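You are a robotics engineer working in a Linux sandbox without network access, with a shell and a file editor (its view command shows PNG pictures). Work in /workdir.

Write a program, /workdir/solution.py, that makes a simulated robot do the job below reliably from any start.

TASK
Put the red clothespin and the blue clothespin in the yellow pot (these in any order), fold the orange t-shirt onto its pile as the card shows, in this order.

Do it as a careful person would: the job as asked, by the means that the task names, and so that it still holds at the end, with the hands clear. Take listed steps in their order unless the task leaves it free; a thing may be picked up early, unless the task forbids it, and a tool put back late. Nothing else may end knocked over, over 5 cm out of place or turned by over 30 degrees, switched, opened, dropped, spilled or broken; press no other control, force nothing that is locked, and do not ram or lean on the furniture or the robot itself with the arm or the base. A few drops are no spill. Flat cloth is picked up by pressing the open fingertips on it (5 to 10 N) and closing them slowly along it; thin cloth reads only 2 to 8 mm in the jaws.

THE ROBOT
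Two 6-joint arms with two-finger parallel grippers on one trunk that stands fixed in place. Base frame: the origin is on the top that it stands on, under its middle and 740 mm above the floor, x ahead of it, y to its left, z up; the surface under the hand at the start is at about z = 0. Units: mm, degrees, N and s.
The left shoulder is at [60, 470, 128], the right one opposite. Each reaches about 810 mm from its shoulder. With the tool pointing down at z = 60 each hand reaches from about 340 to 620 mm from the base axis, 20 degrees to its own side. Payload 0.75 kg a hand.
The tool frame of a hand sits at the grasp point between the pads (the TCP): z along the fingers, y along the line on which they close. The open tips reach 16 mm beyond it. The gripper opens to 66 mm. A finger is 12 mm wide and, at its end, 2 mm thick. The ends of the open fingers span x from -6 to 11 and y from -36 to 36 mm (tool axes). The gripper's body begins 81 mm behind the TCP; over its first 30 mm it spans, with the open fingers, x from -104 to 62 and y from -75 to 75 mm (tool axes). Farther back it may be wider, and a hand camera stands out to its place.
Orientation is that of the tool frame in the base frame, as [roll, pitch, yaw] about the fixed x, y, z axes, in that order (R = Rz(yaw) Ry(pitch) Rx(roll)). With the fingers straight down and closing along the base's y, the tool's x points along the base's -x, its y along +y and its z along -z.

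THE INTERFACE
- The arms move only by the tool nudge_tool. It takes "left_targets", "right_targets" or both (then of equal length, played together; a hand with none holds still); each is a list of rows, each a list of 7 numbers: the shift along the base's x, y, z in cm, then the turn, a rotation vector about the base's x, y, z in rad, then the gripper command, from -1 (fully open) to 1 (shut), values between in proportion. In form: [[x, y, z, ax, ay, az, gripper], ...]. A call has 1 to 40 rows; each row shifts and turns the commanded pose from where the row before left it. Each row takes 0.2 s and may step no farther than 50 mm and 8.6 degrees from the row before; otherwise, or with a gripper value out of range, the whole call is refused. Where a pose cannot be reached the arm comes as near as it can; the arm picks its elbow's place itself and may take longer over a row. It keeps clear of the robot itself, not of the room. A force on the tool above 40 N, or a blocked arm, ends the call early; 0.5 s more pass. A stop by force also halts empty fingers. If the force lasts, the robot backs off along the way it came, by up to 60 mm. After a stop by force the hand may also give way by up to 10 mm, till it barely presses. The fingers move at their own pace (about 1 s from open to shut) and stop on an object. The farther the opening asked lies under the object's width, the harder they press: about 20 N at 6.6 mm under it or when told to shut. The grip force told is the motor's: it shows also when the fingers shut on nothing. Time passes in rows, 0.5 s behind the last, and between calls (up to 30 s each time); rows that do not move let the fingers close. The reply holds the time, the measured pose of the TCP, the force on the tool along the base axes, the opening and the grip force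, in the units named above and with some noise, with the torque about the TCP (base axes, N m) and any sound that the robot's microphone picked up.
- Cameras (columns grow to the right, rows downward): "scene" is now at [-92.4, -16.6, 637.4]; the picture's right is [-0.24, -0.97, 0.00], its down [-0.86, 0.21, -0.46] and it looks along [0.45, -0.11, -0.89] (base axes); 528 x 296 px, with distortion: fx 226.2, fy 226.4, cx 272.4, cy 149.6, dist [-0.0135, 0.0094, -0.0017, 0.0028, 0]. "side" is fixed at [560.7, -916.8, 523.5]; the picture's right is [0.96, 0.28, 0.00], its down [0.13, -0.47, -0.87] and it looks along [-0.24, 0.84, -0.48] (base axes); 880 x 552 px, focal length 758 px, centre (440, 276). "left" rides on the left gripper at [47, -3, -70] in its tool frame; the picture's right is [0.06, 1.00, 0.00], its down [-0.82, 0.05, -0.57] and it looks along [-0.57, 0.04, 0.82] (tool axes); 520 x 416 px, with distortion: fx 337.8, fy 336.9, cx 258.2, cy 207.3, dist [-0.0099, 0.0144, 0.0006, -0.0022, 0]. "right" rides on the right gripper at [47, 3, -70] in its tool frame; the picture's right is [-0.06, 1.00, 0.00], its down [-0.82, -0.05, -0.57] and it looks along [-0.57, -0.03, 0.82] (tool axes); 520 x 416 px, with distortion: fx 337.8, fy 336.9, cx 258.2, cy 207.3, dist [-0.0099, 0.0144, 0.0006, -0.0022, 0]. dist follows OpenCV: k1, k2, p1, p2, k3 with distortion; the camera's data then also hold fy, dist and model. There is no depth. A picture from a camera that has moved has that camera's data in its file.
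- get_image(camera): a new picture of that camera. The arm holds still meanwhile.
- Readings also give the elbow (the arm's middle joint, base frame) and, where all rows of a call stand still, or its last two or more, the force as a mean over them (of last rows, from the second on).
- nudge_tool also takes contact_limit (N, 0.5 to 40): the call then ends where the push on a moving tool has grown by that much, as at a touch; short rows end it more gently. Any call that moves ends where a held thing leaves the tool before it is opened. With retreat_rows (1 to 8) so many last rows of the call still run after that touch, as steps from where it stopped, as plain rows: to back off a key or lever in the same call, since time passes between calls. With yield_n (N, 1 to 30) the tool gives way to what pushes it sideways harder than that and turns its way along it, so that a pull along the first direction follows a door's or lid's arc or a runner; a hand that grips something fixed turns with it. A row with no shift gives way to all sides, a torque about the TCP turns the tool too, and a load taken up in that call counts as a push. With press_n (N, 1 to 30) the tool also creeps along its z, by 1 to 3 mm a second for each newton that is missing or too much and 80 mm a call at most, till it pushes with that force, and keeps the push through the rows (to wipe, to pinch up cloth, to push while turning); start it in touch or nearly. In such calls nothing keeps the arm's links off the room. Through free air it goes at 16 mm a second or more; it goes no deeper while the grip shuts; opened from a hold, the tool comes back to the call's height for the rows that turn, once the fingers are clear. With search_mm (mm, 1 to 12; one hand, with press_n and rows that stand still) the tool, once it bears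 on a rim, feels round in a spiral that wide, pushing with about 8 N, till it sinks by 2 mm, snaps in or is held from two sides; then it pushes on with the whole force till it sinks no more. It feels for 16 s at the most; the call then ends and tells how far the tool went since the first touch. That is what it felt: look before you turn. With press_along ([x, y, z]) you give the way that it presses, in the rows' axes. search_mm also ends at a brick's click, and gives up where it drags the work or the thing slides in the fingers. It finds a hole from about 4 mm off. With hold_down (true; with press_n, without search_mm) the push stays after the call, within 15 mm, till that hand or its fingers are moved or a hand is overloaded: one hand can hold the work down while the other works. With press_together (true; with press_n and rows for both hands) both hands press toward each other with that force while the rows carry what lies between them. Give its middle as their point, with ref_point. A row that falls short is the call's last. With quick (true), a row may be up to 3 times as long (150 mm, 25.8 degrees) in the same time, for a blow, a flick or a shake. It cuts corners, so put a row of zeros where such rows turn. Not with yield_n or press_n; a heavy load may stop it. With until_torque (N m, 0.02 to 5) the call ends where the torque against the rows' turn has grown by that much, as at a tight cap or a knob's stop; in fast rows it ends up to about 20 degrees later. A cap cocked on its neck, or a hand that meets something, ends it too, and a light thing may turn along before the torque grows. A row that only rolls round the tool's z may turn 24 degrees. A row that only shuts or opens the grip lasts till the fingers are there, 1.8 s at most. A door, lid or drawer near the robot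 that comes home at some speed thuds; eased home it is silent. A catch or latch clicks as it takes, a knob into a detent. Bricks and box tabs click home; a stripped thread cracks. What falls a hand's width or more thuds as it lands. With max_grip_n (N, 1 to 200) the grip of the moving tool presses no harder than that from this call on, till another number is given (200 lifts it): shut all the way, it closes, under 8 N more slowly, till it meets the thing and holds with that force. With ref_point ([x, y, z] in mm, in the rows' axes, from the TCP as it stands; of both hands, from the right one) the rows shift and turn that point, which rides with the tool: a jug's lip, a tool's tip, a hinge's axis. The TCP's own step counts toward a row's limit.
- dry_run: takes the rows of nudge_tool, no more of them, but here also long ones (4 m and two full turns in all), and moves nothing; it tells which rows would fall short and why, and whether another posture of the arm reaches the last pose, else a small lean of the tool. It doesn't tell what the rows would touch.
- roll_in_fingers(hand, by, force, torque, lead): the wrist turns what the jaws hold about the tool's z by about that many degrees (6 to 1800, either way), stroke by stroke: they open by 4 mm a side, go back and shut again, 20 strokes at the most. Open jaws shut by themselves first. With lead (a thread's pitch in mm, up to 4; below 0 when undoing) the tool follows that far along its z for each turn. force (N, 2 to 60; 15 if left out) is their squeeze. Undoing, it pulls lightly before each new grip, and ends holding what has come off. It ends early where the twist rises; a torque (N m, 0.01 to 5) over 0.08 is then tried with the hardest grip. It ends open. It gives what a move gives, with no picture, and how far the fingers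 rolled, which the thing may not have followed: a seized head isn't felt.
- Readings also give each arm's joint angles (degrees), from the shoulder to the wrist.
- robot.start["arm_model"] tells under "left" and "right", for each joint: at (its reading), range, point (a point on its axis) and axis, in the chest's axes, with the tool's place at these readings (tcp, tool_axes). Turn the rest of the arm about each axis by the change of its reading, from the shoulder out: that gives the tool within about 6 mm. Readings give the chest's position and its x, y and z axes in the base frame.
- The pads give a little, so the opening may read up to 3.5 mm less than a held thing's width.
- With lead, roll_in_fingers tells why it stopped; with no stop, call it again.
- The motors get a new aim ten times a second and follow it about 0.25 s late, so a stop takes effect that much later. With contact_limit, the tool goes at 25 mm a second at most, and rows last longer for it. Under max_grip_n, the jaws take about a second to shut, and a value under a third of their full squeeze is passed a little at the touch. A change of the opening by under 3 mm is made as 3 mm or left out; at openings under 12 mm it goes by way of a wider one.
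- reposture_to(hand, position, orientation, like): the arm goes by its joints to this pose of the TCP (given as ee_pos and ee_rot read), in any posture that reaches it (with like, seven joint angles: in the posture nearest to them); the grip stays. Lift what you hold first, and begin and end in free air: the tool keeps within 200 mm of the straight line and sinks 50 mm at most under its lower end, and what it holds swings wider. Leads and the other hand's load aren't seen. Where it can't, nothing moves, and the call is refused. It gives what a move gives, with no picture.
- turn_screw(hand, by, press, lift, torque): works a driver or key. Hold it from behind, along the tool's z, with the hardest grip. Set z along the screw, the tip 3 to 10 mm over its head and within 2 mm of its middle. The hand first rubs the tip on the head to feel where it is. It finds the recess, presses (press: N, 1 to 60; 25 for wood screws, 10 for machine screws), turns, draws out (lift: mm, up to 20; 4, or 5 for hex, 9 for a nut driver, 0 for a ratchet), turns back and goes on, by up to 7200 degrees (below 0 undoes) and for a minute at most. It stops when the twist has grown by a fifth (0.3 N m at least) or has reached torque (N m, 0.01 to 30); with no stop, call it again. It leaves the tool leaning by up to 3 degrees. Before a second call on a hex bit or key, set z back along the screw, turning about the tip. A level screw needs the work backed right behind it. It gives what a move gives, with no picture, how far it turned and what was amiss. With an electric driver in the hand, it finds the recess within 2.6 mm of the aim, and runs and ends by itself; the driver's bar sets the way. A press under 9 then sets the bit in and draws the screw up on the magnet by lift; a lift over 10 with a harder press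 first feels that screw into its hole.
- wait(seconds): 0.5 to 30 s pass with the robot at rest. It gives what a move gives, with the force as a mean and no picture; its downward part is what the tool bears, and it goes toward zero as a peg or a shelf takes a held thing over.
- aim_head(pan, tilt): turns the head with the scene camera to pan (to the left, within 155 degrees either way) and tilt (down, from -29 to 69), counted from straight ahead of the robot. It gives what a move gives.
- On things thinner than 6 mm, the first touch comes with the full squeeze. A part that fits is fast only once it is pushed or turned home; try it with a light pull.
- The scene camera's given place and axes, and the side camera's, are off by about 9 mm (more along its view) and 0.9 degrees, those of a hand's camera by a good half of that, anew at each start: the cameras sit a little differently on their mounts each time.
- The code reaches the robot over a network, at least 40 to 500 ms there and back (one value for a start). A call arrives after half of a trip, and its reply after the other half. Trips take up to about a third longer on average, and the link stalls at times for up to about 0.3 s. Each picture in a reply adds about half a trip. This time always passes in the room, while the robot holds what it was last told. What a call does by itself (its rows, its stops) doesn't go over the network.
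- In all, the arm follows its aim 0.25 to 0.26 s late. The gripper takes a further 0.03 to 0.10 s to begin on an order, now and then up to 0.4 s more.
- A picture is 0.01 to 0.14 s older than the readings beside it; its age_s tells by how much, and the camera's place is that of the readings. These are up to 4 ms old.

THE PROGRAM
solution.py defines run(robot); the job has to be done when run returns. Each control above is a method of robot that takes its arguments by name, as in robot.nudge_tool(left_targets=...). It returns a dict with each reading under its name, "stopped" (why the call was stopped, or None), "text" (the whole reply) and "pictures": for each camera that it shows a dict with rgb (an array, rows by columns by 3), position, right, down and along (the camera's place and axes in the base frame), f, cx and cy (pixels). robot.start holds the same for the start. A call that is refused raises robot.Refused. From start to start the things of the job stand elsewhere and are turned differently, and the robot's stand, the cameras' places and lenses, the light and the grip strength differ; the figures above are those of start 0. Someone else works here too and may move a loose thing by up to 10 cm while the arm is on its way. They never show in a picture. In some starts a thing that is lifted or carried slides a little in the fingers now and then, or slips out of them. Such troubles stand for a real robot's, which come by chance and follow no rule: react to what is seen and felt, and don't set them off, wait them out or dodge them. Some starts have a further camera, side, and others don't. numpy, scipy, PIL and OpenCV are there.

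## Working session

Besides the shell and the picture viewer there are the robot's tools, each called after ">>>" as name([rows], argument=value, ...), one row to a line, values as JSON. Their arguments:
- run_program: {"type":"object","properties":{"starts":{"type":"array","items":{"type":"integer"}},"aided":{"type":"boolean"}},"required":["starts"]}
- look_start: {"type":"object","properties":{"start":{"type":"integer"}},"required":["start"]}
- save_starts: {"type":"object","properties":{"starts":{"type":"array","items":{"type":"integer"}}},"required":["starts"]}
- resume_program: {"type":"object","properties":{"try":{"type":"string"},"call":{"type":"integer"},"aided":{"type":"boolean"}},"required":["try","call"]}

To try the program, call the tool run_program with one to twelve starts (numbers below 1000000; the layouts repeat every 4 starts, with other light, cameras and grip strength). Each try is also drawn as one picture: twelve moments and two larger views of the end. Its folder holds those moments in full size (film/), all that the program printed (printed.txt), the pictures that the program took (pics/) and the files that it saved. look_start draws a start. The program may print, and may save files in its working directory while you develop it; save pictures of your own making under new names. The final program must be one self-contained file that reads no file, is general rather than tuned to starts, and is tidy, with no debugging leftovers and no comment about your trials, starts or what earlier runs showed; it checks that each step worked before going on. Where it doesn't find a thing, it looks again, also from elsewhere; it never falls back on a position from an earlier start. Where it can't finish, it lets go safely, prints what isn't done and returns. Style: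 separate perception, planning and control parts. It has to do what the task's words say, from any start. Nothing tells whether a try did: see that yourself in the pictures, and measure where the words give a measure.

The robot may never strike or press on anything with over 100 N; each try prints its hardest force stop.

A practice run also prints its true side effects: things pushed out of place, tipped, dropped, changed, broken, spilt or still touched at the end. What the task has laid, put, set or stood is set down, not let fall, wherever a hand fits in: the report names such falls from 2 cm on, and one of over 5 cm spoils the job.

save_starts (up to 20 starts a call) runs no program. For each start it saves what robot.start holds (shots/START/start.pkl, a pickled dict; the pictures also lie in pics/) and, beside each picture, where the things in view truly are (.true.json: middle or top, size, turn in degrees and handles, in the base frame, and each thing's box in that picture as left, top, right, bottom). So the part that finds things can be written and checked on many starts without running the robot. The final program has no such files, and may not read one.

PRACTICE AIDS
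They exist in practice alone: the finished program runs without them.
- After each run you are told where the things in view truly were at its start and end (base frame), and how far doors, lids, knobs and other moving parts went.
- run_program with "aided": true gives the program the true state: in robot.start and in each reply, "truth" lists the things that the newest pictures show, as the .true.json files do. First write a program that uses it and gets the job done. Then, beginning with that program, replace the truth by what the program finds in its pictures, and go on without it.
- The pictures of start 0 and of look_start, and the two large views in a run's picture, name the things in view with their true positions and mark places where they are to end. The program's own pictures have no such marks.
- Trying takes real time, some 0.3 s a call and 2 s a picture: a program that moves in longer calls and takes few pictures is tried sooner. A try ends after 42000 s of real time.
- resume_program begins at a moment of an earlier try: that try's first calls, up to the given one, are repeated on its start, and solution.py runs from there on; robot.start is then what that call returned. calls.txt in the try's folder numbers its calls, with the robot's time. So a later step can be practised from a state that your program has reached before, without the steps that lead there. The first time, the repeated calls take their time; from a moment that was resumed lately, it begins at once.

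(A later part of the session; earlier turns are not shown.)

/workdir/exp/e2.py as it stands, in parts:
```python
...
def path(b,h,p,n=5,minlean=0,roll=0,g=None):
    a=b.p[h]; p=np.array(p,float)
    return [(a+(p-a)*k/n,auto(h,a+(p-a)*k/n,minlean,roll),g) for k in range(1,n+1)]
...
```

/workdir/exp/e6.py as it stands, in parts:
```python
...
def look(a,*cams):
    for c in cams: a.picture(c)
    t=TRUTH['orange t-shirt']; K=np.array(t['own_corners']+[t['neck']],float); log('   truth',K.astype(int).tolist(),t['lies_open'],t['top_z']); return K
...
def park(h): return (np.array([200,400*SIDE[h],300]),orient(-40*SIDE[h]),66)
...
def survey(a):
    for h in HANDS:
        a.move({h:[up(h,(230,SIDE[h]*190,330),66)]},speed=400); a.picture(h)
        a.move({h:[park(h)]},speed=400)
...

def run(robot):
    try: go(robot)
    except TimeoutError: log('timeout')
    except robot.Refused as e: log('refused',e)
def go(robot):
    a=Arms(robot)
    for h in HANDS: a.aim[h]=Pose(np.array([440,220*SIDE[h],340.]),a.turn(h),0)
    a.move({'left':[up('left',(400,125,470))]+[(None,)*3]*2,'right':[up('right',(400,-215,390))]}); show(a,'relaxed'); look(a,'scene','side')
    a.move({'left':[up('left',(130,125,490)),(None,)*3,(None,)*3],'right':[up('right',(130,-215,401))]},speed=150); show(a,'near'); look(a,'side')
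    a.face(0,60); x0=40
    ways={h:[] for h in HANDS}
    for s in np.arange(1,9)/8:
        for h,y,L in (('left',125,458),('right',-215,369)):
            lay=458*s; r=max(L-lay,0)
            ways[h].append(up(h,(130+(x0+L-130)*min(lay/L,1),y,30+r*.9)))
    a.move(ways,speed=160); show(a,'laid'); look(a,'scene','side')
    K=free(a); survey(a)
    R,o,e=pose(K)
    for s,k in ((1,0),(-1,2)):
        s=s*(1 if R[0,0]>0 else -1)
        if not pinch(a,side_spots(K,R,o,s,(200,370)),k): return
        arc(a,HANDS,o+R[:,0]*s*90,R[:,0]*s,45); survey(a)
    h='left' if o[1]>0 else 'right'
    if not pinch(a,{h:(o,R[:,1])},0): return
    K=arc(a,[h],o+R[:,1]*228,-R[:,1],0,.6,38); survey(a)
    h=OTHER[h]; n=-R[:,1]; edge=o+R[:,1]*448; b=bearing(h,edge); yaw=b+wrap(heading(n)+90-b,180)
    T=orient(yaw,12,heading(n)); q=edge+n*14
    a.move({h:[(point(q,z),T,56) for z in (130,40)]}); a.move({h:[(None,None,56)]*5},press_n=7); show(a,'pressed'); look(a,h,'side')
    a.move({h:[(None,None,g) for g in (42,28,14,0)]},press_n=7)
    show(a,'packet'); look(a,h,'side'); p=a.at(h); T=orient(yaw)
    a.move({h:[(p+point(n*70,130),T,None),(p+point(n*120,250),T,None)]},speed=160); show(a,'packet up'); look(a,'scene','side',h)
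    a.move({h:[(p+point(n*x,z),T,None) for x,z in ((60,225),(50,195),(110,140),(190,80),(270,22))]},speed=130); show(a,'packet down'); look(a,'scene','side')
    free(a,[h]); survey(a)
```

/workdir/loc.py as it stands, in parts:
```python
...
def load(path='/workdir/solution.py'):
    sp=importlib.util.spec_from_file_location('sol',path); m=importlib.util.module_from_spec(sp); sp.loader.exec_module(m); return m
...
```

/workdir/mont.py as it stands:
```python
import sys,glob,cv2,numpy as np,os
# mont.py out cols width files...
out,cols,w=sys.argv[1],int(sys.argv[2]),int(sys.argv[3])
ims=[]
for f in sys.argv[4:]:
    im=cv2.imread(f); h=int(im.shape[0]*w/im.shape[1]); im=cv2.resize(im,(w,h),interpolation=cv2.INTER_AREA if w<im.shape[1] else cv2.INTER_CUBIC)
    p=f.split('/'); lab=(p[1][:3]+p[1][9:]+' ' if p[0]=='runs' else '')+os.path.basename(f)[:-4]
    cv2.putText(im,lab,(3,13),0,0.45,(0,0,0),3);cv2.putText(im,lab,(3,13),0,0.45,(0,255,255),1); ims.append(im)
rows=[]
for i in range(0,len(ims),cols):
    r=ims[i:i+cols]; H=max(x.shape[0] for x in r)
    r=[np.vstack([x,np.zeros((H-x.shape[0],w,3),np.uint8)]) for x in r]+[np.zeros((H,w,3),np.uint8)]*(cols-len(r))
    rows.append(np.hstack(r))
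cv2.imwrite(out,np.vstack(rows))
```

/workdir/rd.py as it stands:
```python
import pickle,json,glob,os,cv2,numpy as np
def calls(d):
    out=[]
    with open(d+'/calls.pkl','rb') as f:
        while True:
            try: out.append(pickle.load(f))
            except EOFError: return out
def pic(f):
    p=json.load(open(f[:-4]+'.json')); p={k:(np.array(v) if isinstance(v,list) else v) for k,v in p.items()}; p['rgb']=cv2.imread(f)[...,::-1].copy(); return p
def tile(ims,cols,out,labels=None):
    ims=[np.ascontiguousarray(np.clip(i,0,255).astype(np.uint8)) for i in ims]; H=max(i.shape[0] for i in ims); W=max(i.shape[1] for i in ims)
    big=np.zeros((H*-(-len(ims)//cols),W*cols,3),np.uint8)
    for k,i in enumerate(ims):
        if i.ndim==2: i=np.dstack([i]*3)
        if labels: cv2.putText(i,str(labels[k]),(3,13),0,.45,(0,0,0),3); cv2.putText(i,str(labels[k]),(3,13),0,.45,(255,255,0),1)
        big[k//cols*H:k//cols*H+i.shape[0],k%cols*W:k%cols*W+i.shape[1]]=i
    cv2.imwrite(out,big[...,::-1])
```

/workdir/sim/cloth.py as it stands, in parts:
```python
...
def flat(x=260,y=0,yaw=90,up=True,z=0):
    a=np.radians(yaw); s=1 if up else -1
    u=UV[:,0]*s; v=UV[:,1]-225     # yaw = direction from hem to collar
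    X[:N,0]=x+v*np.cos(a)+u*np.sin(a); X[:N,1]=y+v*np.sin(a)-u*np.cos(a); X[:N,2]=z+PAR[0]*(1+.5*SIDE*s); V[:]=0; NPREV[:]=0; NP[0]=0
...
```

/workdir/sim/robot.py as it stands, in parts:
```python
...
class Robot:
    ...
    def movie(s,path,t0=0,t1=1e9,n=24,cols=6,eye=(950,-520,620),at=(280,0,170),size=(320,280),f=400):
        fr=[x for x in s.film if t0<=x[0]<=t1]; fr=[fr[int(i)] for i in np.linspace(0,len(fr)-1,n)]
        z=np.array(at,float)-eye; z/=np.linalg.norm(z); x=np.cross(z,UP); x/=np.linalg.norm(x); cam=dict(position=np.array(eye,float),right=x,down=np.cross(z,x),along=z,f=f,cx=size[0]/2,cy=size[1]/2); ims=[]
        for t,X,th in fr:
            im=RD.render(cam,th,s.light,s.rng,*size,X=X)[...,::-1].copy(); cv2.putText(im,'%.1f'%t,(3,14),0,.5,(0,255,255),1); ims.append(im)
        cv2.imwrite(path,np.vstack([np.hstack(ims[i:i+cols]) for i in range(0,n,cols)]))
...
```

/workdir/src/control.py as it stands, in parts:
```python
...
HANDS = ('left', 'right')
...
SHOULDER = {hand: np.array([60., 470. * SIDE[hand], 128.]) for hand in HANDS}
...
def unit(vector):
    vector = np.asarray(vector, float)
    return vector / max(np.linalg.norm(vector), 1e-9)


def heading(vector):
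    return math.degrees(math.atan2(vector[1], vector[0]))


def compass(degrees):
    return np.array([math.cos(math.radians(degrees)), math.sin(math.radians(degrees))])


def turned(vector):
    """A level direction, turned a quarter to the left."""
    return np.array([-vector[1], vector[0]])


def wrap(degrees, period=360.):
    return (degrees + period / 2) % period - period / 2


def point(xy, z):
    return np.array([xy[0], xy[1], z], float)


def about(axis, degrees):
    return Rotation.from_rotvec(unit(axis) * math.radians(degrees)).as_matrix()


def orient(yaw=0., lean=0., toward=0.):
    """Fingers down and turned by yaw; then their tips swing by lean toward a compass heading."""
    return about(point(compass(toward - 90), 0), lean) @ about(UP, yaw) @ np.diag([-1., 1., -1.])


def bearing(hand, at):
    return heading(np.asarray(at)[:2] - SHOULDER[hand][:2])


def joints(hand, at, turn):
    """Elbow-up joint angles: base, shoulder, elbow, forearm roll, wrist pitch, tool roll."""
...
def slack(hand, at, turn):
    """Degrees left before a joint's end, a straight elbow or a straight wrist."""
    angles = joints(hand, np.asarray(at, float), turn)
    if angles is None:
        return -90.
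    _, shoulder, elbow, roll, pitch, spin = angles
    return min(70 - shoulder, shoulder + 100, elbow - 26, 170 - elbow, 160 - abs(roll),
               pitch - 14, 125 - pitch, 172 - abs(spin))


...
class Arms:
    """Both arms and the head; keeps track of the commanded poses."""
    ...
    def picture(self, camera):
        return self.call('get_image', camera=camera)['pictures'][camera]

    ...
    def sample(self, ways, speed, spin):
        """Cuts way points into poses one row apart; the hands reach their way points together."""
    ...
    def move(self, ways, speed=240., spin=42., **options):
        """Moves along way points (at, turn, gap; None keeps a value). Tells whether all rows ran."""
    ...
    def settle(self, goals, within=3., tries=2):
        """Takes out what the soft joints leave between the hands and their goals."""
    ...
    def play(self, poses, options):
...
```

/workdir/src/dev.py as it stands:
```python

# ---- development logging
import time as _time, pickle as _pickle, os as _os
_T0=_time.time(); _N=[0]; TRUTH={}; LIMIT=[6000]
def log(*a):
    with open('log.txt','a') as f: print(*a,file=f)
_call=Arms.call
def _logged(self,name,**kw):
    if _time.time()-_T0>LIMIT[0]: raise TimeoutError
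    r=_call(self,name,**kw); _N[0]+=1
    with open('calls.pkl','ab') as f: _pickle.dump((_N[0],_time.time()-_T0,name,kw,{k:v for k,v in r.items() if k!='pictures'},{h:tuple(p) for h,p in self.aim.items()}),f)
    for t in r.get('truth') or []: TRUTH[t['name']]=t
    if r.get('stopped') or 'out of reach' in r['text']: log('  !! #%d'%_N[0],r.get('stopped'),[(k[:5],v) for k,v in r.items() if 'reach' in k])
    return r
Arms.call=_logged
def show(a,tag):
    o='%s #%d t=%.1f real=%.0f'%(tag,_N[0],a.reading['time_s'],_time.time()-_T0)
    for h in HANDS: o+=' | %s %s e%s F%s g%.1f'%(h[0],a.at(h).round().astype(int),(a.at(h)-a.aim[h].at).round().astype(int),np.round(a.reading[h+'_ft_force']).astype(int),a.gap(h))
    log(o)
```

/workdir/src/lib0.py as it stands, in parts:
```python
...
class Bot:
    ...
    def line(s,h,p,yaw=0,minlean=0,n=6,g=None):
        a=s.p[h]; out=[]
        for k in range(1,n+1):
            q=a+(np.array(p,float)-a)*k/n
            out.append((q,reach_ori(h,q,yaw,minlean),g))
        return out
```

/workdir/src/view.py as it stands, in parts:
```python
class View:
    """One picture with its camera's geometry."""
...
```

>>> resume_program(try="006_start9", call=19, aided=true)

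```text
start 9: the program ran to its end; ended at 58 s after 16 calls; force stops 0; side effects: none; picture: runs/009_start9/film.png
truly, at the start (base frame, mm): red clothespin middle [408.0, -382.0, 9.0], turned 75.0 degrees; yellow pot top [251.0, -377.0, 4.0], turned 71.0 degrees; blue clothespin middle [385.0, -325.0, 9.0], turned 90.0 degrees; orange t-shirt middle [284.0, -12.0, 34.0], its own corners (two of the hem, then the upper outer ends) [[278.0, -53.0, 1.0], [258.0, -3.0, 2.0], [277.0, 103.0, 1.0], [343.0, -50.0, 1.0]], the middle of its top edge [276.0, 24.0, 44.0], 18% lying open; folded green t-shirt middle [318.0, 414.0, 31.0], turned 73.0 degrees; folded blue t-shirt middle [308.0, 412.0, 10.0], turned 70.0 degrees; pot middle [251.0, -377.0, 20.0], turned 71.0 degrees
truly, at the end (base frame, mm): red clothespin middle [408.0, -382.0, 9.0], turned 75.0 degrees; yellow pot top [251.0, -377.0, 4.0], turned 71.0 degrees; blue clothespin middle [385.0, -325.0, 9.0], turned 90.0 degrees; orange t-shirt middle [218.0, 39.0, 4.0], its own corners (two of the hem, then the upper outer ends) [[99.0, -212.0, 7.0], [395.0, -155.0, 6.0], [435.0, 172.0, 10.0], [108.0, 145.0, 7.0]], the middle of its top edge [180.0, 230.0, 2.0], 93% lying open; folded green t-shirt middle [318.0, 414.0, 31.0], turned 73.0 degrees; pot middle [251.0, -377.0, 20.0], turned 71.0 degrees; folded blue t-shirt middle [308.0, 412.0, 10.0], turned 70.0 degrees
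```

>>> resume_program(try="006_start5", call=26, aided=true)

```text
start 5: the program ran to its end; ended at 60 s after 16 calls; force stops 1, the hardest at 40 N; side effects: child tee on the floor; picture: runs/010_start5/film.png
truly, at the start (base frame, mm): red clothespin middle [408.0, -382.0, 9.0], turned 75.0 degrees; yellow pot top [251.0, -377.0, 4.0], turned 71.0 degrees; blue clothespin middle [385.0, -325.0, 9.0], turned 90.0 degrees; orange t-shirt middle [284.0, -12.0, 34.0], its own corners (two of the hem, then the upper outer ends) [[278.0, -53.0, 1.0], [258.0, -3.0, 2.0], [277.0, 103.0, 1.0], [343.0, -50.0, 1.0]], the middle of its top edge [276.0, 24.0, 44.0], 18% lying open; pot middle [251.0, -377.0, 20.0], turned 71.0 degrees; folding card middle [-159.0, -24.0, 133.0], turned 90.0 degrees
truly, at the end (base frame, mm): red clothespin middle [408.0, -382.0, 9.0], turned 75.0 degrees; yellow pot top [251.0, -377.0, 4.0], turned 71.0 degrees; blue clothespin middle [385.0, -325.0, 9.0], turned 90.0 degrees; pot middle [251.0, -377.0, 20.0], turned 71.0 degrees; folded green t-shirt middle [318.0, 414.0, 31.0], turned 73.0 degrees; folded blue t-shirt middle [308.0, 412.0, 10.0], turned 70.0 degrees
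```

```bash
cd /workdir; ls -l --time-style=full-iso runs/009_start9/log.txt runs/010_start5/log.txt runs/009_start9/film.png runs/010_start5/film.png | cut -c30-; cat runs/009_start9/log.txt runs/010_start5/log.txt | cut -c1-200;  P=runs/009_start9/pics; Q=runs/010_start5/pics; ls $P $Q | grep png | tr '\n' ' '; python3 mont.py tmp/a.png 3 620 $(ls $P/*.png | tail -8) $(ls $Q/*.png | head -4)
```

```text
430 1970-01-01 00:00:00.000000000 +0000 runs/009_start9/film.png
671 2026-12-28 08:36:41.990844048 +0000 runs/009_start9/log.txt
826 1970-01-01 00:00:00.000000000 +0000 runs/010_start5/film.png
293 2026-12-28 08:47:58.465911553 +0000 runs/010_start5/log.txt
low #1 t=39.6 real=47 | l [570 174 284] e[ 0 -1 -6] F[-15   7  -9] g2.6 | r [ 568 -195  222] e[-2  5 -8] F[-13  -7  -6] g2.2
   truth [[572, -212, 206], [586, -133, -83], [583, 173, -102], [589, 153, 232], [562, 226, 144]] 0.13 297.0
laid #4 t=44.4 real=109 | l [ 63 176  37] e[3 1 5] F[ 0 -3  4] g2.6 | r [ 121 -202   31] e[ 1 -2  1] F[ 3  6 -1] g2.2
   truth [[116, -219, 16], [399, -156, 6], [435, 172, 10], [107, 145, 6], [179, 228, 2]] 0.88 45.0
free #8 t=49.6 real=152 | l [197 401 300] e[-3  1  0] F[-3  2 -5] g65.9 | r [ 199 -399  297] e[-1  1 -3] F[-1  0 -3] g65.9
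   truth [[99, -212, 7], [395, -155, 6], [435, 172, 10], [108, 145, 7], [180, 230, 2]] 0.93 17.0
  !! #1 stopped in row 13 (left hand): the force on the tool passed its limit at 40 N (the readings are from after the stop); the commanded pose is now the measured one []
low #1 t=45.0 real=507 | l [570 168 270] e[0 0 0] F[14 -8 12] g2.4 | r [ 570 -195  224] e[0 0 0] F[5 4 3] g2.4
   truth [[576, -217, 214], [595, -174, -81], [574, 98, -159], [545, 147, 289], [562, 199, 67]] 0.13 289.0
  !! #4 None [('left ', 'row 1 (row 1: joint 3 at its end (1 is at the shoulder); short by 26.0 mm and 3.0 degrees)')]
laid #4 t=46.7 real=531 | l [566 168 260] e[0 0 0] F[ 27 -16  21] g2.4 | r [ 552 -194  199] e[0 0 0] F[14  9  5] g2.4
   truth [[557, -215, 188], [578, -167, -107], [575, 106, -178], [540, 147, 272], [555, 201, 48]] 0.13 272.0
  !! #8 None [('left ', 'row 2 (row 2: the arm is stretched; short by 23.0 mm and 0.0 degrees)')]
free #8 t=51.0 real=590 | l [562 169 264] e[0 0 0] F[ 0  0 -5] g30.4 | r [ 544 -198  225] e[0 0 0] F[-3 -2 -4] g30.4
   truth [[543, -199, -729], [618, -144, -739], [574, -48, -728], [458, 70, -739], [577, 141, -728]] 0.29 -674.0
  !! #11 stopped in row 5 (left hand): the arm was blocked; the commanded pose is now the measured one []
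  !! #13 None [('left ', 'row 1 (row 1: joint 3, 5 at its end (1 is at the shoulder); short by 48.0 mm and 7.0 degrees)')]
027_scene.png 028_side.png 032_scene.png 033_side.png 035_scene.png 036_side.png 038_left.png 042_right.png 035_scene.png 036_side.png 039_scene.png 040_side.png 042_scene.png 043_side.png 045_left.png 049_right.png 
```

View /workdir/tmp/a.png

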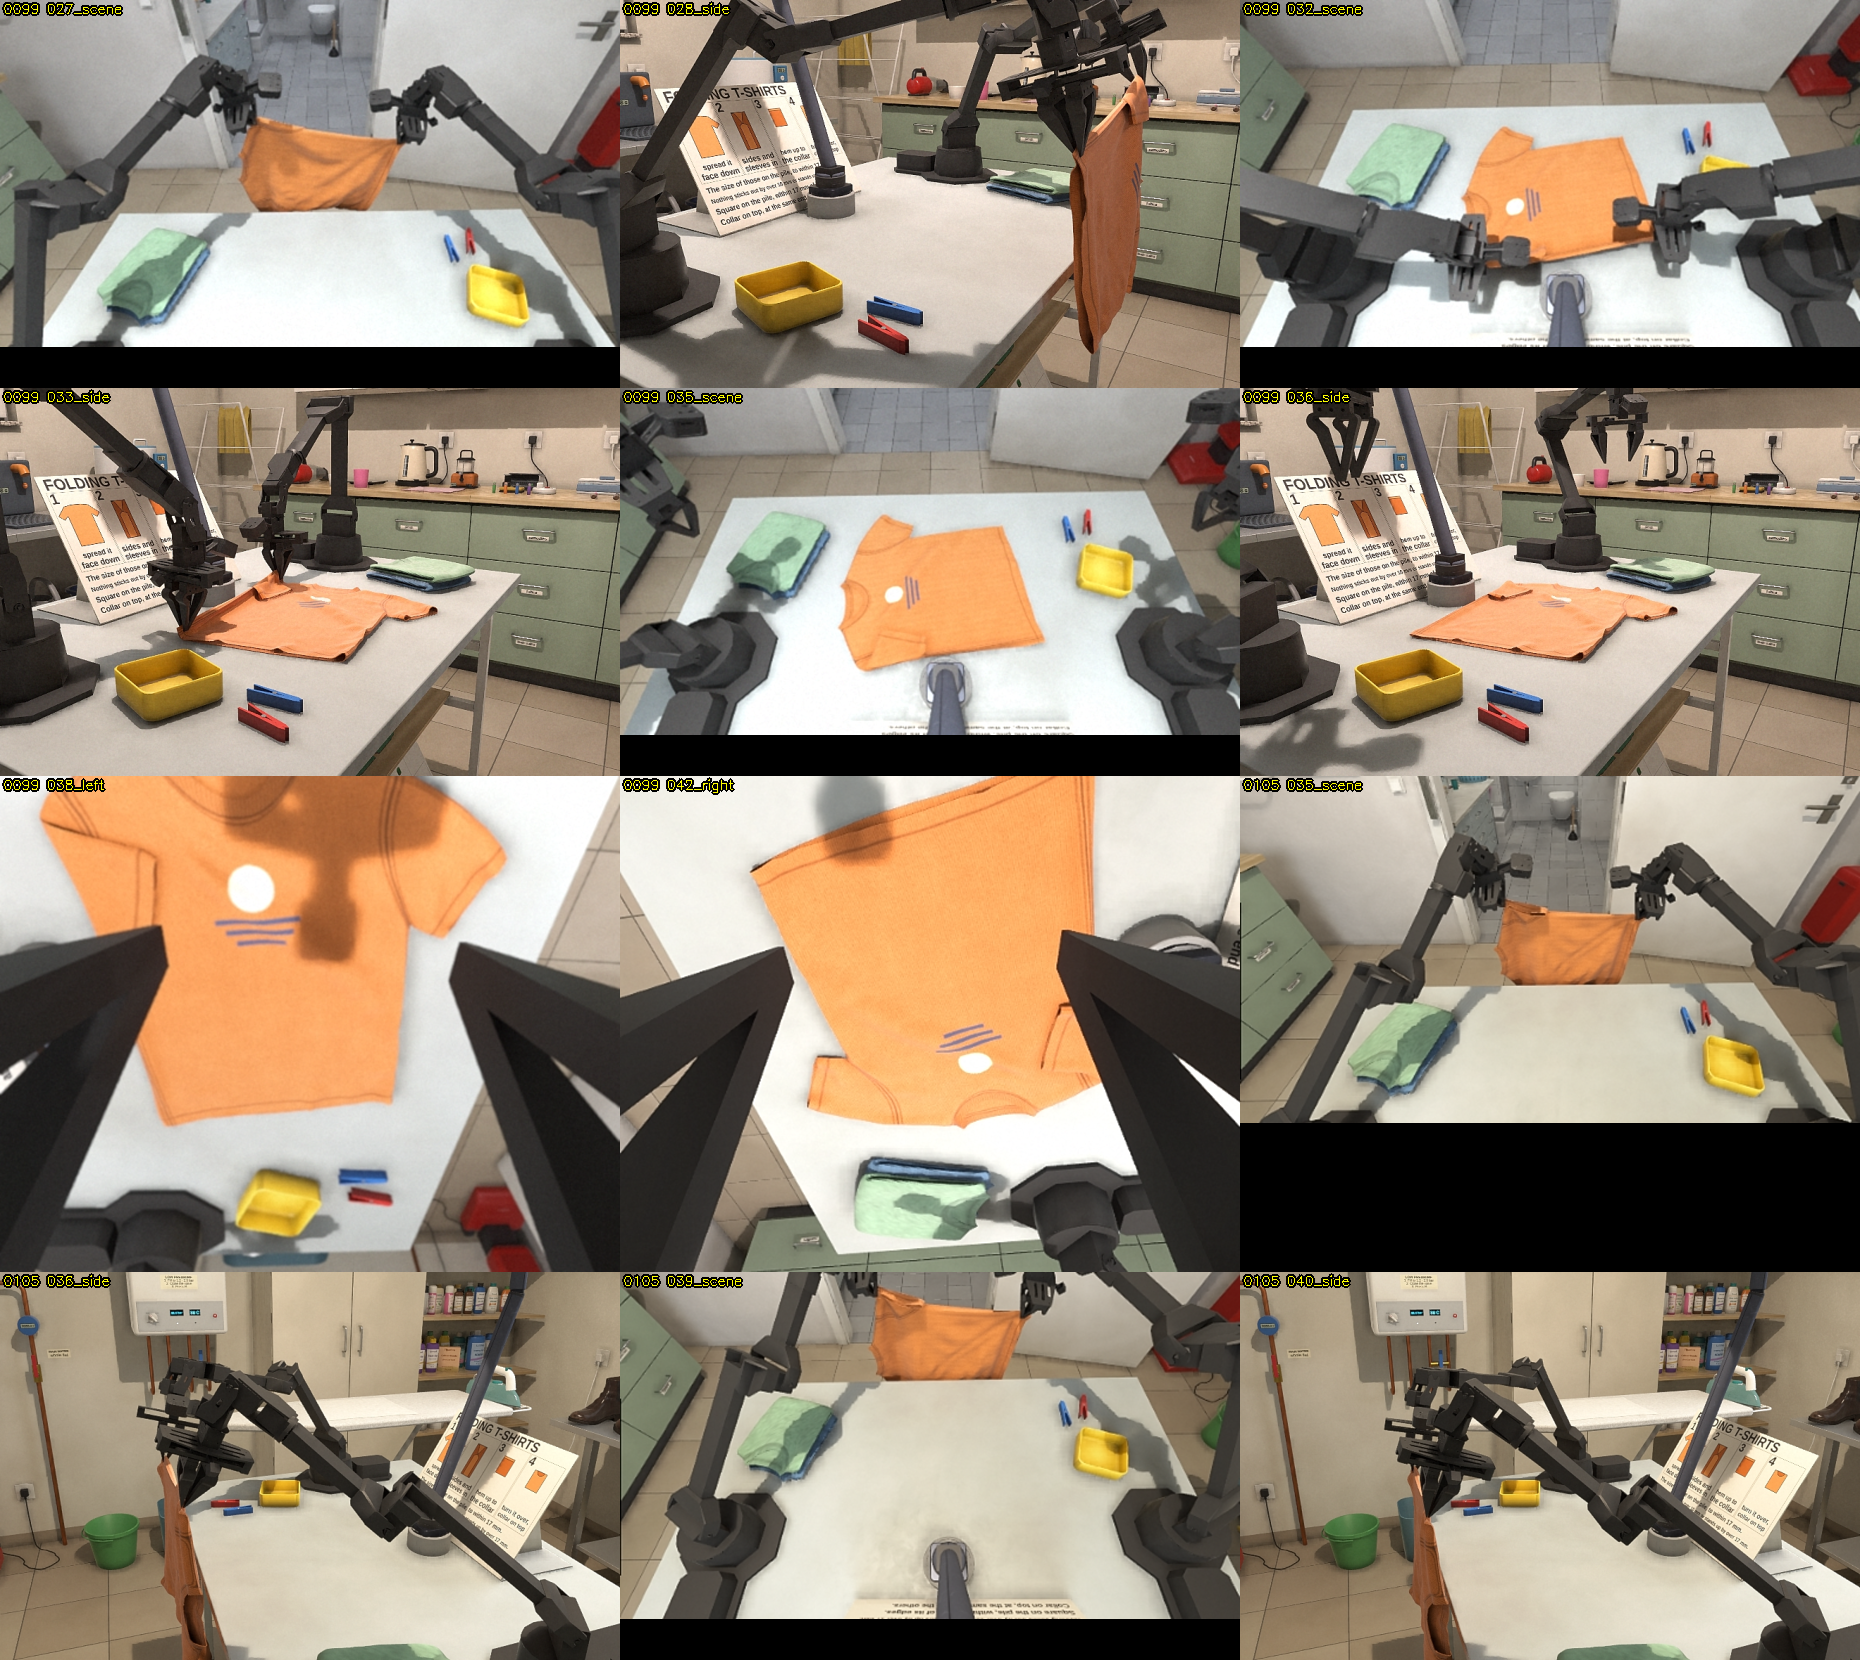

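```bash
cd /workdir && cat > tmp/t3.py <<'E'
import sys; sys.path.insert(0,'.')
from rd import *
exec(open('src/control.py').read())
for d,ks in (('006_start5',(24,)),('010_start5',(0,3,7)),('009_start9',(0,3))):
    C=calls('runs/'+d)
    for k in ks:
        r=C[k][4]
        for h in HANDS:
            at=np.array(r[h+'_ee_pos']); T=Rotation.from_euler('xyz',r[h+'_ee_rot'],degrees=True).as_matrix(); j=joints(h,at,T)
            print(d,k,h,at,r[h+'_ee_rot'],r[h+'_joint angles'],None if j is None else j.round(), np.linalg.norm(at-200*T[:,2]-SHOULDER[h]).round())
C=calls('runs/010_start5'); rows=np.array(C[0][3]['left_targets']); p=np.array([440,220,340.]); T=calls('runs/006_start5')[25][5]['left'][1]
for r in rows:
    p=p+r[:3]*10; T=Rotation.from_rotvec(r[3:6]).as_matrix()@T; j=joints('left',p,T); print(p.round(),None if j is None else j.round(),np.linalg.norm(p-200*T[:,2]-SHOULDER['left']).round())
import pickle; s=pickle.load(open('shots/5/start.pkl','rb')); 
for j in s['arm_model']['left']['joints'] if 'joints' in s['arm_model']['left'] else [s['arm_model']['left']]: print(j)
E
python3 tmp/t3.py
```

```text
006_start5 24 left [432.2 201.  343.6] [176.1, 5.2, 87.5] [34.9, 29.6, 0.0, 23.0, 2.6, 121.4, -56.0] None 603.0
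006_start5 24 right [ 434.  -202.2  336.8] [-174.8, 5.4, -87.5] [34.8, 25.0, 0.0, 32.8, 2.0, 115.0, -56.5] [ 35.  25.  33.  -2. 115.  56.] 595.0
010_start5 0 left [570.1 167.8 270.1] [158.9, 12.0, 89.8] [31.0, 48.8, 0.0, 6.3, -1.1, 100.8, -57.4] None 606.0
010_start5 0 right [ 569.8 -194.8  223.8] [-164.1, 8.2, -91.0] [28.7, 37.7, 0.0, 35.8, -1.0, 88.8, -59.3] [29. 38. 36.  1. 89. 59.] 592.0
010_start5 3 left [565.5 167.9 259.9] [161.0, 10.8, 90.1] [31.2, 50.0, 0.0, 5.5, -1.0, 102.9, -57.4] None 605.0
010_start5 3 right [ 551.5 -193.8  199.2] [-167.2, 6.5, -91.0] [29.7, 34.5, 0.0, 45.6, -1.1, 85.6, -58.7] [30. 34. 46.  1. 86. 59.] 579.0
010_start5 7 left [562.2 169.2 264.4] [161.5, 10.6, 90.0] [31.2, 47.3, 0.0, 9.9, -0.9, 101.6, -57.5] None 606.0
010_start5 7 right [ 544.1 -197.8  224.9] [-167.9, 6.1, -91.1] [29.7, 34.6, 0.0, 40.3, -1.1, 91.7, -58.7] [30. 34. 41.  1. 91. 59.] 586.0
009_start9 0 left [570.4 173.9 283.5] [153.9, 14.5, 88.4] [30.4, 32.5, 0.0, 36.4, -1.0, 81.6, -57.9] [-30.  32.  36.  -1.  82. -58.] 591.0
009_start9 0 right [ 567.8 -195.4  222.5] [-164.2, 8.0, -90.8] [28.8, 36.9, 0.0, 37.4, -1.1, 88.0, -59.5] [29. 37. 38.  1. 88. 59.] 590.0
009_start9 3 left [ 63.3 176.3  37.3] [178.6, -0.1, 91.8] [90.3, 0.6, 0.0, 128.8, -1.9, 50.8, 3.2] [-90.   0. 129.  -2.  51.   3.] 314.0
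009_start9 3 right [ 120.9 -201.8   30.7] [-178.7, -1.2, -91.8] [78.3, -1.1, 0.0, 132.6, -1.9, 49.5, -8.8] [ 78.  -1. 133.   2.  50.   9.] 297.0
[458. 214. 356.] [-33.  23.  34.  -1. 108. -57.] 594.0
[476. 207. 371.] [-33.  22.  33.  -1. 102. -57.] 595.0
[494. 201. 387.] [-32.  21.  33.  -2.  95. -57.] 595.0
[511. 194. 403.] [-32.  21.  34.  -2.  88. -57.] 594.0
[529. 188. 419.] [-32.  20.  36.  -3.  79. -56.] 592.0
[547. 181. 434.] [-32.  20.  37.  -3.  71. -56.] 591.0
[565. 175. 450.] [-31.  20.  38.  -4.  62. -55.] 590.0
[566. 175. 418.] [-31.  21.  40.  -4.  65. -55.] 587.0
[567. 175. 386.] [-31.  22.  42.  -3.  68. -56.] 585.0
[568. 175. 354.] [-31.  24.  42.  -3.  71. -56.] 584.0
[569. 175. 322.] [-31.  26.  42.  -3.  74. -56.] 584.0
[570. 175. 290.] [-31.  30.  41.  -3.  78. -56.] 586.0
[570. 175. 290.] [-31.  30.  41.  -3.  78. -56.] 586.0
{'at': [65.29, 48.84, 0.01, 20.74, 0.11, 111.85, 64.74], 'range': [[-175.0, 175.0], [-104.0, 70.0], [0.0, 0.0], [2.0, 178.0], [-175.0, 175.0], [-105.0, 126.0], [-175.0, 175.0]], 'point': [[60.0, 470.0, -48.0], [60.0, 470.0, 0.0], [60.0, 470.0, 0.0], [170.8, 229.2, 152.6], [249.1, 58.9, 222.4], [288.3, -26.2, 257.3], [287.0, -23.9, 152.6]], 'axis': [[0.0, 0.0, -1.0], [0.9085, 0.418, 0.0], [0.0, 0.0, 0.0], [0.9085, 0.418, 0.0], [-0.3917, 0.8514, -0.3489], [0.9087, 0.4174, -0.0018], [0.012, -0.0219, 0.9997]], 'slides': [False, False, False, False, False, False, False], 'tcp': [286.0, -21.8, 57.6], 'tool_axes': [[-0.9999, 0.0095, 0.0114], [0.0097, 0.9997, 0.0218], [-0.0112, 0.0219, -0.9997]]}
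```

```bash
cd /workdir
cat > tmp/t4.py <<'E'
import sys; sys.path.insert(0,'.')
from rd import *
exec(open('src/control.py').read()+open('src/view.py').read()+open('src/see.py').read())
d='runs/009_start9'; C=calls(d); T={t['name']:t for t in C[8][4]['truth']}; print(T['orange t-shirt'])
ims=[]
G=np.stack(np.mgrid[540:0:-1,300:-300:-1],-1).astype(float); G=np.insert(G,2,4,-1)
for f in ('035_scene','038_left','042_right'):
    v=View(pic(d+'/pics/'+f+'.png')); im=v.sample(v.rgb,G).copy(); t=T['orange t-shirt']
    for p in t['own_corners']+[t['neck']]: cv2.circle(im,(int(300-p[1]),int(540-p[0])),3,(0,0,255),-1)
    for k in range(0,600,50): cv2.line(im,(k,0),(k,6),(0,0,0)); cv2.line(im,(0,k+40),(6,k+40),(0,0,0))
    ims.append(im)
tile(ims,3,'tmp/a.png')
E
python3 tmp/t4.py
```

```text
{'name': 'orange t-shirt', 'centre': [218.0, 39.0, 4.0], 'corners': [[395.0, -155.0, 6.0], [416.0, 187.0, 6.0], [38.0, 182.0, 4.0], [88.0, -214.0, 6.0]], 'top_z': 17.0, 'own_corners': [[99.0, -212.0, 7.0], [395.0, -155.0, 6.0], [435.0, 172.0, 10.0], [108.0, 145.0, 7.0]], 'lies_open': 0.93, 'neck': [180.0, 230.0, 2.0]}
```

View /workdir/tmp/a.png

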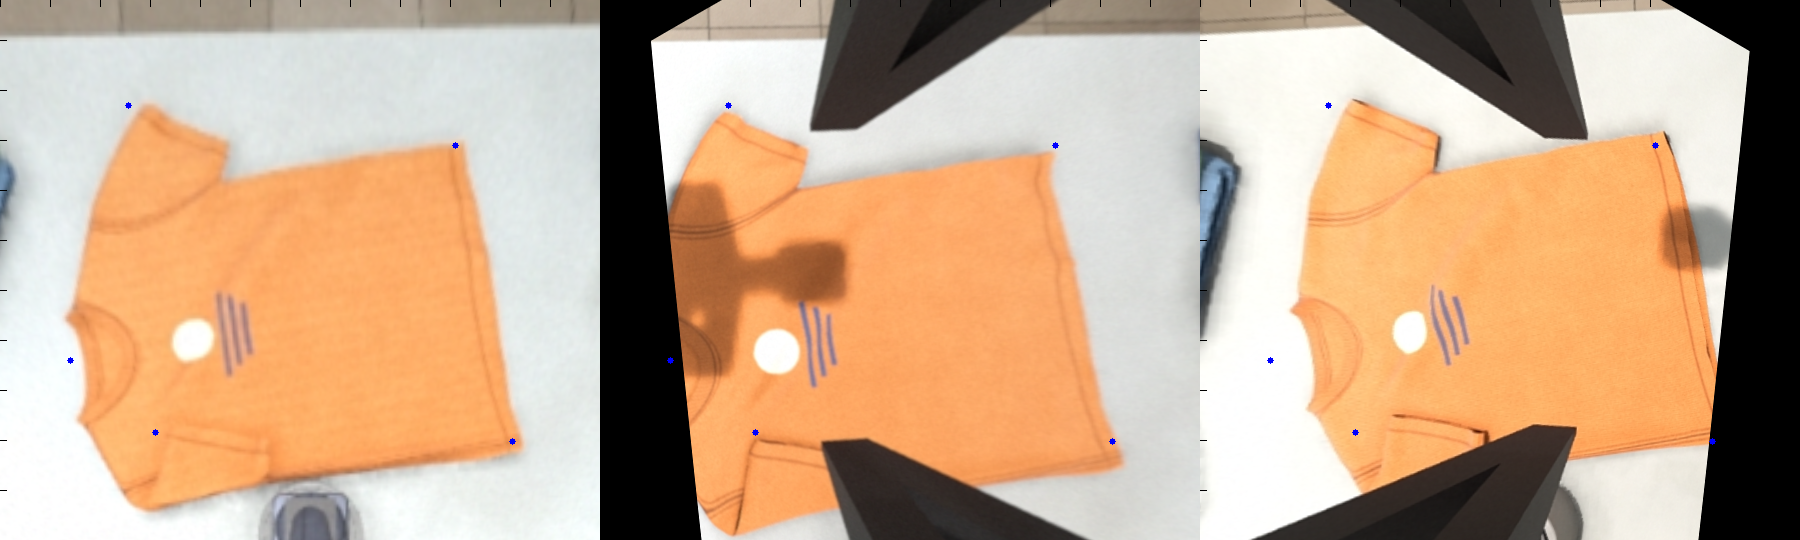

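```bash
cd /workdir
sed -i 's/shoulder + 100, elbow - 26, 170 - elbow/shoulder + 100, elbow - 34, 170 - elbow/' src/control.py
tail -3 runs/009_start9/calls.txt; python3 - <<'E'
s=open('/workdir/exp/e6.py').read()
head=s[:s.index('STYLES=')]+s[s.index('def run(robot)'):s.index('def go(robot)')]
head+='''
O=np.array([242.,-187]); VV=unit([-.155,.988]); UU=-turned(VV)
def P(u,v): return O+UU*u+VV*v
def tool(h,p,close,lean=0,toward=0,tilt=None):
    b=bearing(h,p); yaw=b+wrap(heading(close)+90-b,180)
    for t in np.arange(0,70,2.):
        T=orient(yaw,lean,toward)
        if t:
            f=compass(yaw); T=about(point(compass(yaw-90),0),t)@T if abs(wrap(yaw-b))<50 else about(point(compass(b-90),0),t)@T
        if slack(h,p,T)>5: break
    return T
def pinch(a,spots,f=7,z0=34,pics=True):
    a.move({h:[(point(p,z),tool(h,point(p,20),c,*l),g) for z in (130,z0+30,z0)] for h,(p,c,g,l) in spots.items()},spin=60)
    a.settle({h:point(s[0],z0) for h,s in spots.items()},3,1); show(a,'over')
    a.move({h:[(None,None,s[2])]*5 for h,s in spots.items()},press_n=f,press_along=[0,0,-1]); show(a,'pressed')
    for h in spots: a.picture(h)
    a.move({h:[(None,None,s[2]*(1-j/4)) for j in range(1,5)] for h,s in spots.items()},press_n=f,press_along=[0,0,-1]); show(a,'pinched')
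    for h in spots: a.picture(h)
def arc(a,ends,closes,lean,top=.8,z1=32,own={}):
    ways={}
    for h,e in ends.items():
        p=a.at(h)[:2]; d=e-p; r=np.linalg.norm(d)/2; ways[h]=[]
        for t in np.radians(np.arange(30,181,30)):
            q=point(p+d*(1-math.cos(t))/2,z1+r*top*math.sin(t)); ways[h].append((q,tool(h,q,closes[h],*own.get(h,(lean*t/math.pi,heading(-d)))),None))
    a.move({h:w[:3] for h,w in ways.items()},speed=140); look(a,'side')
    a.move({h:w[3:] for h,w in ways.items()},speed=140); show(a,'folded'); look(a,'scene','side',*ends)
    n=point(unit(d),0)
    a.move({h:[(None,None,16),(a.aim[h].at+[0,0,14]+n*18,None,None),(a.aim[h].at+[0,0,110]+n*25,None,None),park(h)] for h in ends},spin=60)
    return look(a,'scene','side')
'''
open('/workdir/exp/h8.py','w').write(head)
body='''def go(robot):
    a=Arms(robot); no=(0,0)
    pinch(a,{'left':(P(-108,335),UU,36,no),'right':(P(-142,18),UU,44,no)})
    arc(a,{'left':P(7,335),'right':P(-19,18)},{h:UU for h in HANDS},30)
    pinch(a,{'left':(P(200,325),VV,36,no),'right':(P(143,28),VV,40,no)})
    arc(a,{'left':P(-11,325),'right':P(46,28)},{h:VV for h in HANDS},30); survey(a)
    own={'left':(8,heading(-UU)),'right':(8,heading(UU))}
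    pinch(a,{'left':(P(82,20),UU,50,own['left']),'right':(P(-82,20),UU,50,own['right'])},z0=38)
    arc(a,{'left':P(80,372),'right':P(-80,372)},{h:UU for h in HANDS},0,.6,42,own); survey(a)
    a.move({'left':[(None,)*3]})
'''
open('/workdir/exp/e8.py','w').write(body)
E
./mk.sh src/control.py src/view.py src/see.py src/dev.py exp/h8.py exp/e8.py; sed -i 's/^LAY=.*/LAY=[(520,(298,400,88),(259,-334,101)),(520,(318,414,73),(251,-377,71)),(520,(369,414,82),(251,-357,81)),(470,(334,453,93),(180,-294,83))]/' sim/robot.py
sed -i 's/^HALF = .*/HALF = np.array([(0,0),(155,0),(156,250),(194,238),(248,315),(146,382),(52,425),(0,416)],float)/' sim/mesh.py
sed -i 's/^KEYS=.*/KEYS=[vid(*p) for p in (POLY[1],POLY[-1],POLY[-4],POLY[4],POLY[7])]/; s/v=UV\[:,1\]-225/v=UV[:,1]-212/' sim/cloth.py
cat > tmp/l1.py <<'E'
import sys; sys.path.insert(0,'/workdir')
import loc
r=loc.play(1,aided=True,state=(209,22.5,98.9,False),cloth=dict(c=11),noise=0); r.movie('/workdir/tmp/a.png',at=(230,0,50),f=520)
E
python3 tmp/l1.py; cat loc/1/log.txt | cut -c1-150
```

```text
33 55.9 s nudge_tool
34 56.1 s get_image
35 58.0 s nudge_tool
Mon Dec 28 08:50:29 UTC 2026
over #1 t=3.4 real=1 | l [ 83 127  34] e[0 0 0] F[0 0 0] g36.0 | r [  99 -191   34] e[0 0 0] F[0 0 0] g44.0
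pressed #2 t=5.2 real=2 | l [ 83 127  20] e[0 0 0] F[0 0 0] g36.0 | r [  99 -191   20] e[0 0 0] F[0 0 0] g44.0
pinched #5 t=7.6 real=3 | l [ 83 127  20] e[0 0 0] F[0 0 0] g3.6 | r [  99 -191   20] e[0 0 0] F[0 0 0] g1.8
   truth [[157, -188, 80], [371, -171, 8], [433, 152, 1], [38, 121, 1], [180, 229, 1]] 0.77 86.0
folded #10 t=12.6 real=6 | l [197 145  32] e[0 0 0] F[0 0 0] g3.6 | r [ 220 -172   32] e[0 0 0] F[0 0 0] g1.8Traceback (most recent call last):
  File "/workdir/tmp/l1.py", line 3, in <module>
    r=loc.play(1,aided=True,state=(209,22.5,98.9,False),cloth=dict(c=11),noise=0); r.movie('/workdir/tmp/a.png',at=(230,0,50),f=520)
  File "/workdir/loc.py", line 9, in play
    try: getattr(m,fn)(r)
         ~~~~~~~~~~~~~^^^
  File "/workdir/solution.py", line 389, in run
    try: go(robot)
         ~~^^^^^^^
  File "/workdir/solution.py", line 424, in go
    arc(a,{'left':P(7,335),'right':P(-19,18)},{h:UU for h in HANDS},30)
    ~~~^^^^^^^^^^^^^^^^^^^^^^^^^^^^^^^^^^^^^^^^^^^^^^^^^^^^^^^^^^^^^^^^
  File "/workdir/solution.py", line 417, in arc
    a.move({h:w[3:] for h,w in ways.items()},speed=140); show(a,'folded'); look(a,'scene','side',*ends)
                                                                           ~~~~^^^^^^^^^^^^^^^^^^^^^^^^
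  File "/workdir/solution.py", line 375, in look
    for c in cams: a.picture(c)
                   ~~~~~~~~~^^^
  File "/workdir/solution.py", line 133, in picture
    return self.call('get_image', camera=camera)['pictures'][camera]
           ~~~~~~~~~^^^^^^^^^^^^^^^^^^^^^^^^^^^^
  File "/workdir/solution.py", line 362, in _logged
    r=_call(self,name,**kw); _N[0]+=1
  File "/workdir/solution.py", line 127, in call
    reply = getattr(self.robot, name)(**arguments)
  File "/workdir/sim/robot.py", line 185, in get_image
    s.advance(s.lat*1.5); s.n+=1; r={'stopped':None,'text':'taken','pictures':{camera:s.image(camera)} if camera!='side' else {'side':None}}
                                                                                      ~~~~~~~^^^^^^^^
  File "/workdir/sim/robot.py", line 181, in image
    cam,true,size=s.camera(c); cam['rgb']=RD.render(true,s.things(),s.light,s.rng,*size,ss=2 if c=='scene' else 1)
                                          ~~~~~~~~~^^^^^^^^^^^^^^^^^^^^^^^^^^^^^^^^^^^^^^^^^^^^^^^^^^^^^^^^^^^^^^^
  File "/workdir/sim/render.py", line 50, in render
    alb[c]=TEX[(uv[:,1]+5.5).astype(int)+470*(C.PANEL[tc]*outside),(uv[:,0]+240.5).astype(int)]*.95
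           ~~~^^^^^^^^^^^^^^^^^^^^^^^^^^^^^^^^^^^^^^^^^^^^^^^^^^^^^^^^^^^^^^^^^^^^^^^^^^^^^^^^^
IndexError: index 480 is out of bounds for axis 1 with size 480
```

View /workdir/tmp/a.png

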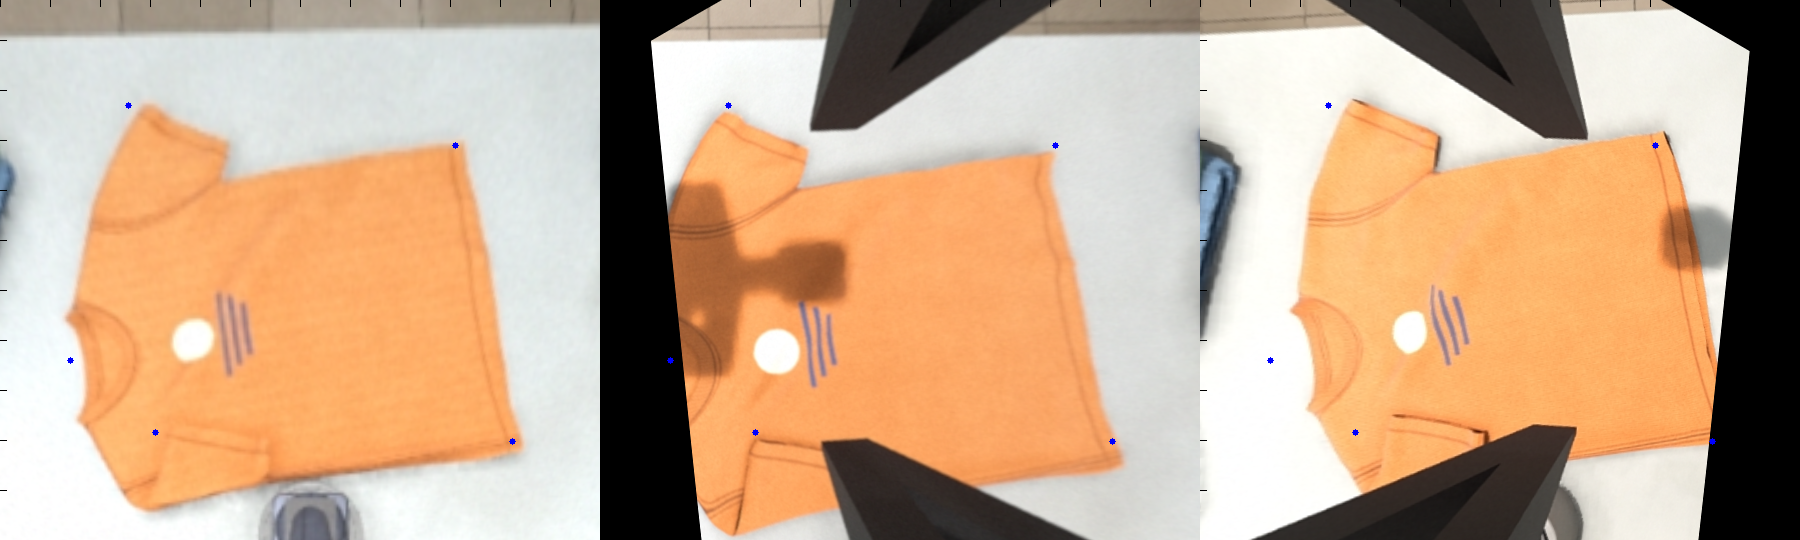

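```bash
cd /workdir && sed -n 1,24p sim/render.py
```

```text
import numpy as np, cv2, cloth as C
def texture():
    """albedo factor over (u,v) at 1 mm, per panel; u in -240..240, v in -5..460"""
    out=[]
    H=C.mesh.HALF; px=lambda p,s: (int((p[0]*s+240)*16),int((p[1]+5)*16))
    for front in (0,1):
        t=np.ones((470,480,3),'f')*np.array([1,.47,.2],'f')
        k=np.zeros((470,480),np.uint8)
        for s in (1,-1):
            ln=lambda a,b,w=1,c=255: cv2.line(k,px(a,s),px(b,s),c,w,cv2.LINE_AA,4)
            ln((0,12),(140,12),2,170)
            d=(H[5]-H[4])/np.linalg.norm(H[5]-H[4]); ln(H[3]+d*12,H[4]+d*12,2,170)
            ln(H[2],H[5],2,170); ln(H[2]+(7,0),H[5]+(7,-6),2,170)
            cv2.ellipse(k,(240,455),(72,66 if front else 18),0,0,360,170,2,cv2.LINE_AA)
        t*=1-.4*k[...,None]/255
        if front:
            cv2.circle(t,(240,335),26,(1,.95,.75),-1)
            u=np.arange(-45,46)
            for v in (295,280,265): cv2.polylines(t,[np.c_[u+240,v+4*np.sin(u/9)].astype('i4')],False,(.25,.25,.45),6)
        out.append(t)
    return np.vstack(out)
TEX=texture()
BOXF=np.array([[0,1,3],[0,3,2],[4,6,7],[4,7,5],[0,4,5],[0,5,1],[2,3,7],[2,7,6],[0,2,6],[0,6,4],[1,5,7],[1,7,3]])
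SG=np.array([[i,j,k] for i in (-1,1) for j in (-1,1) for k in (-1,1)],float)
```

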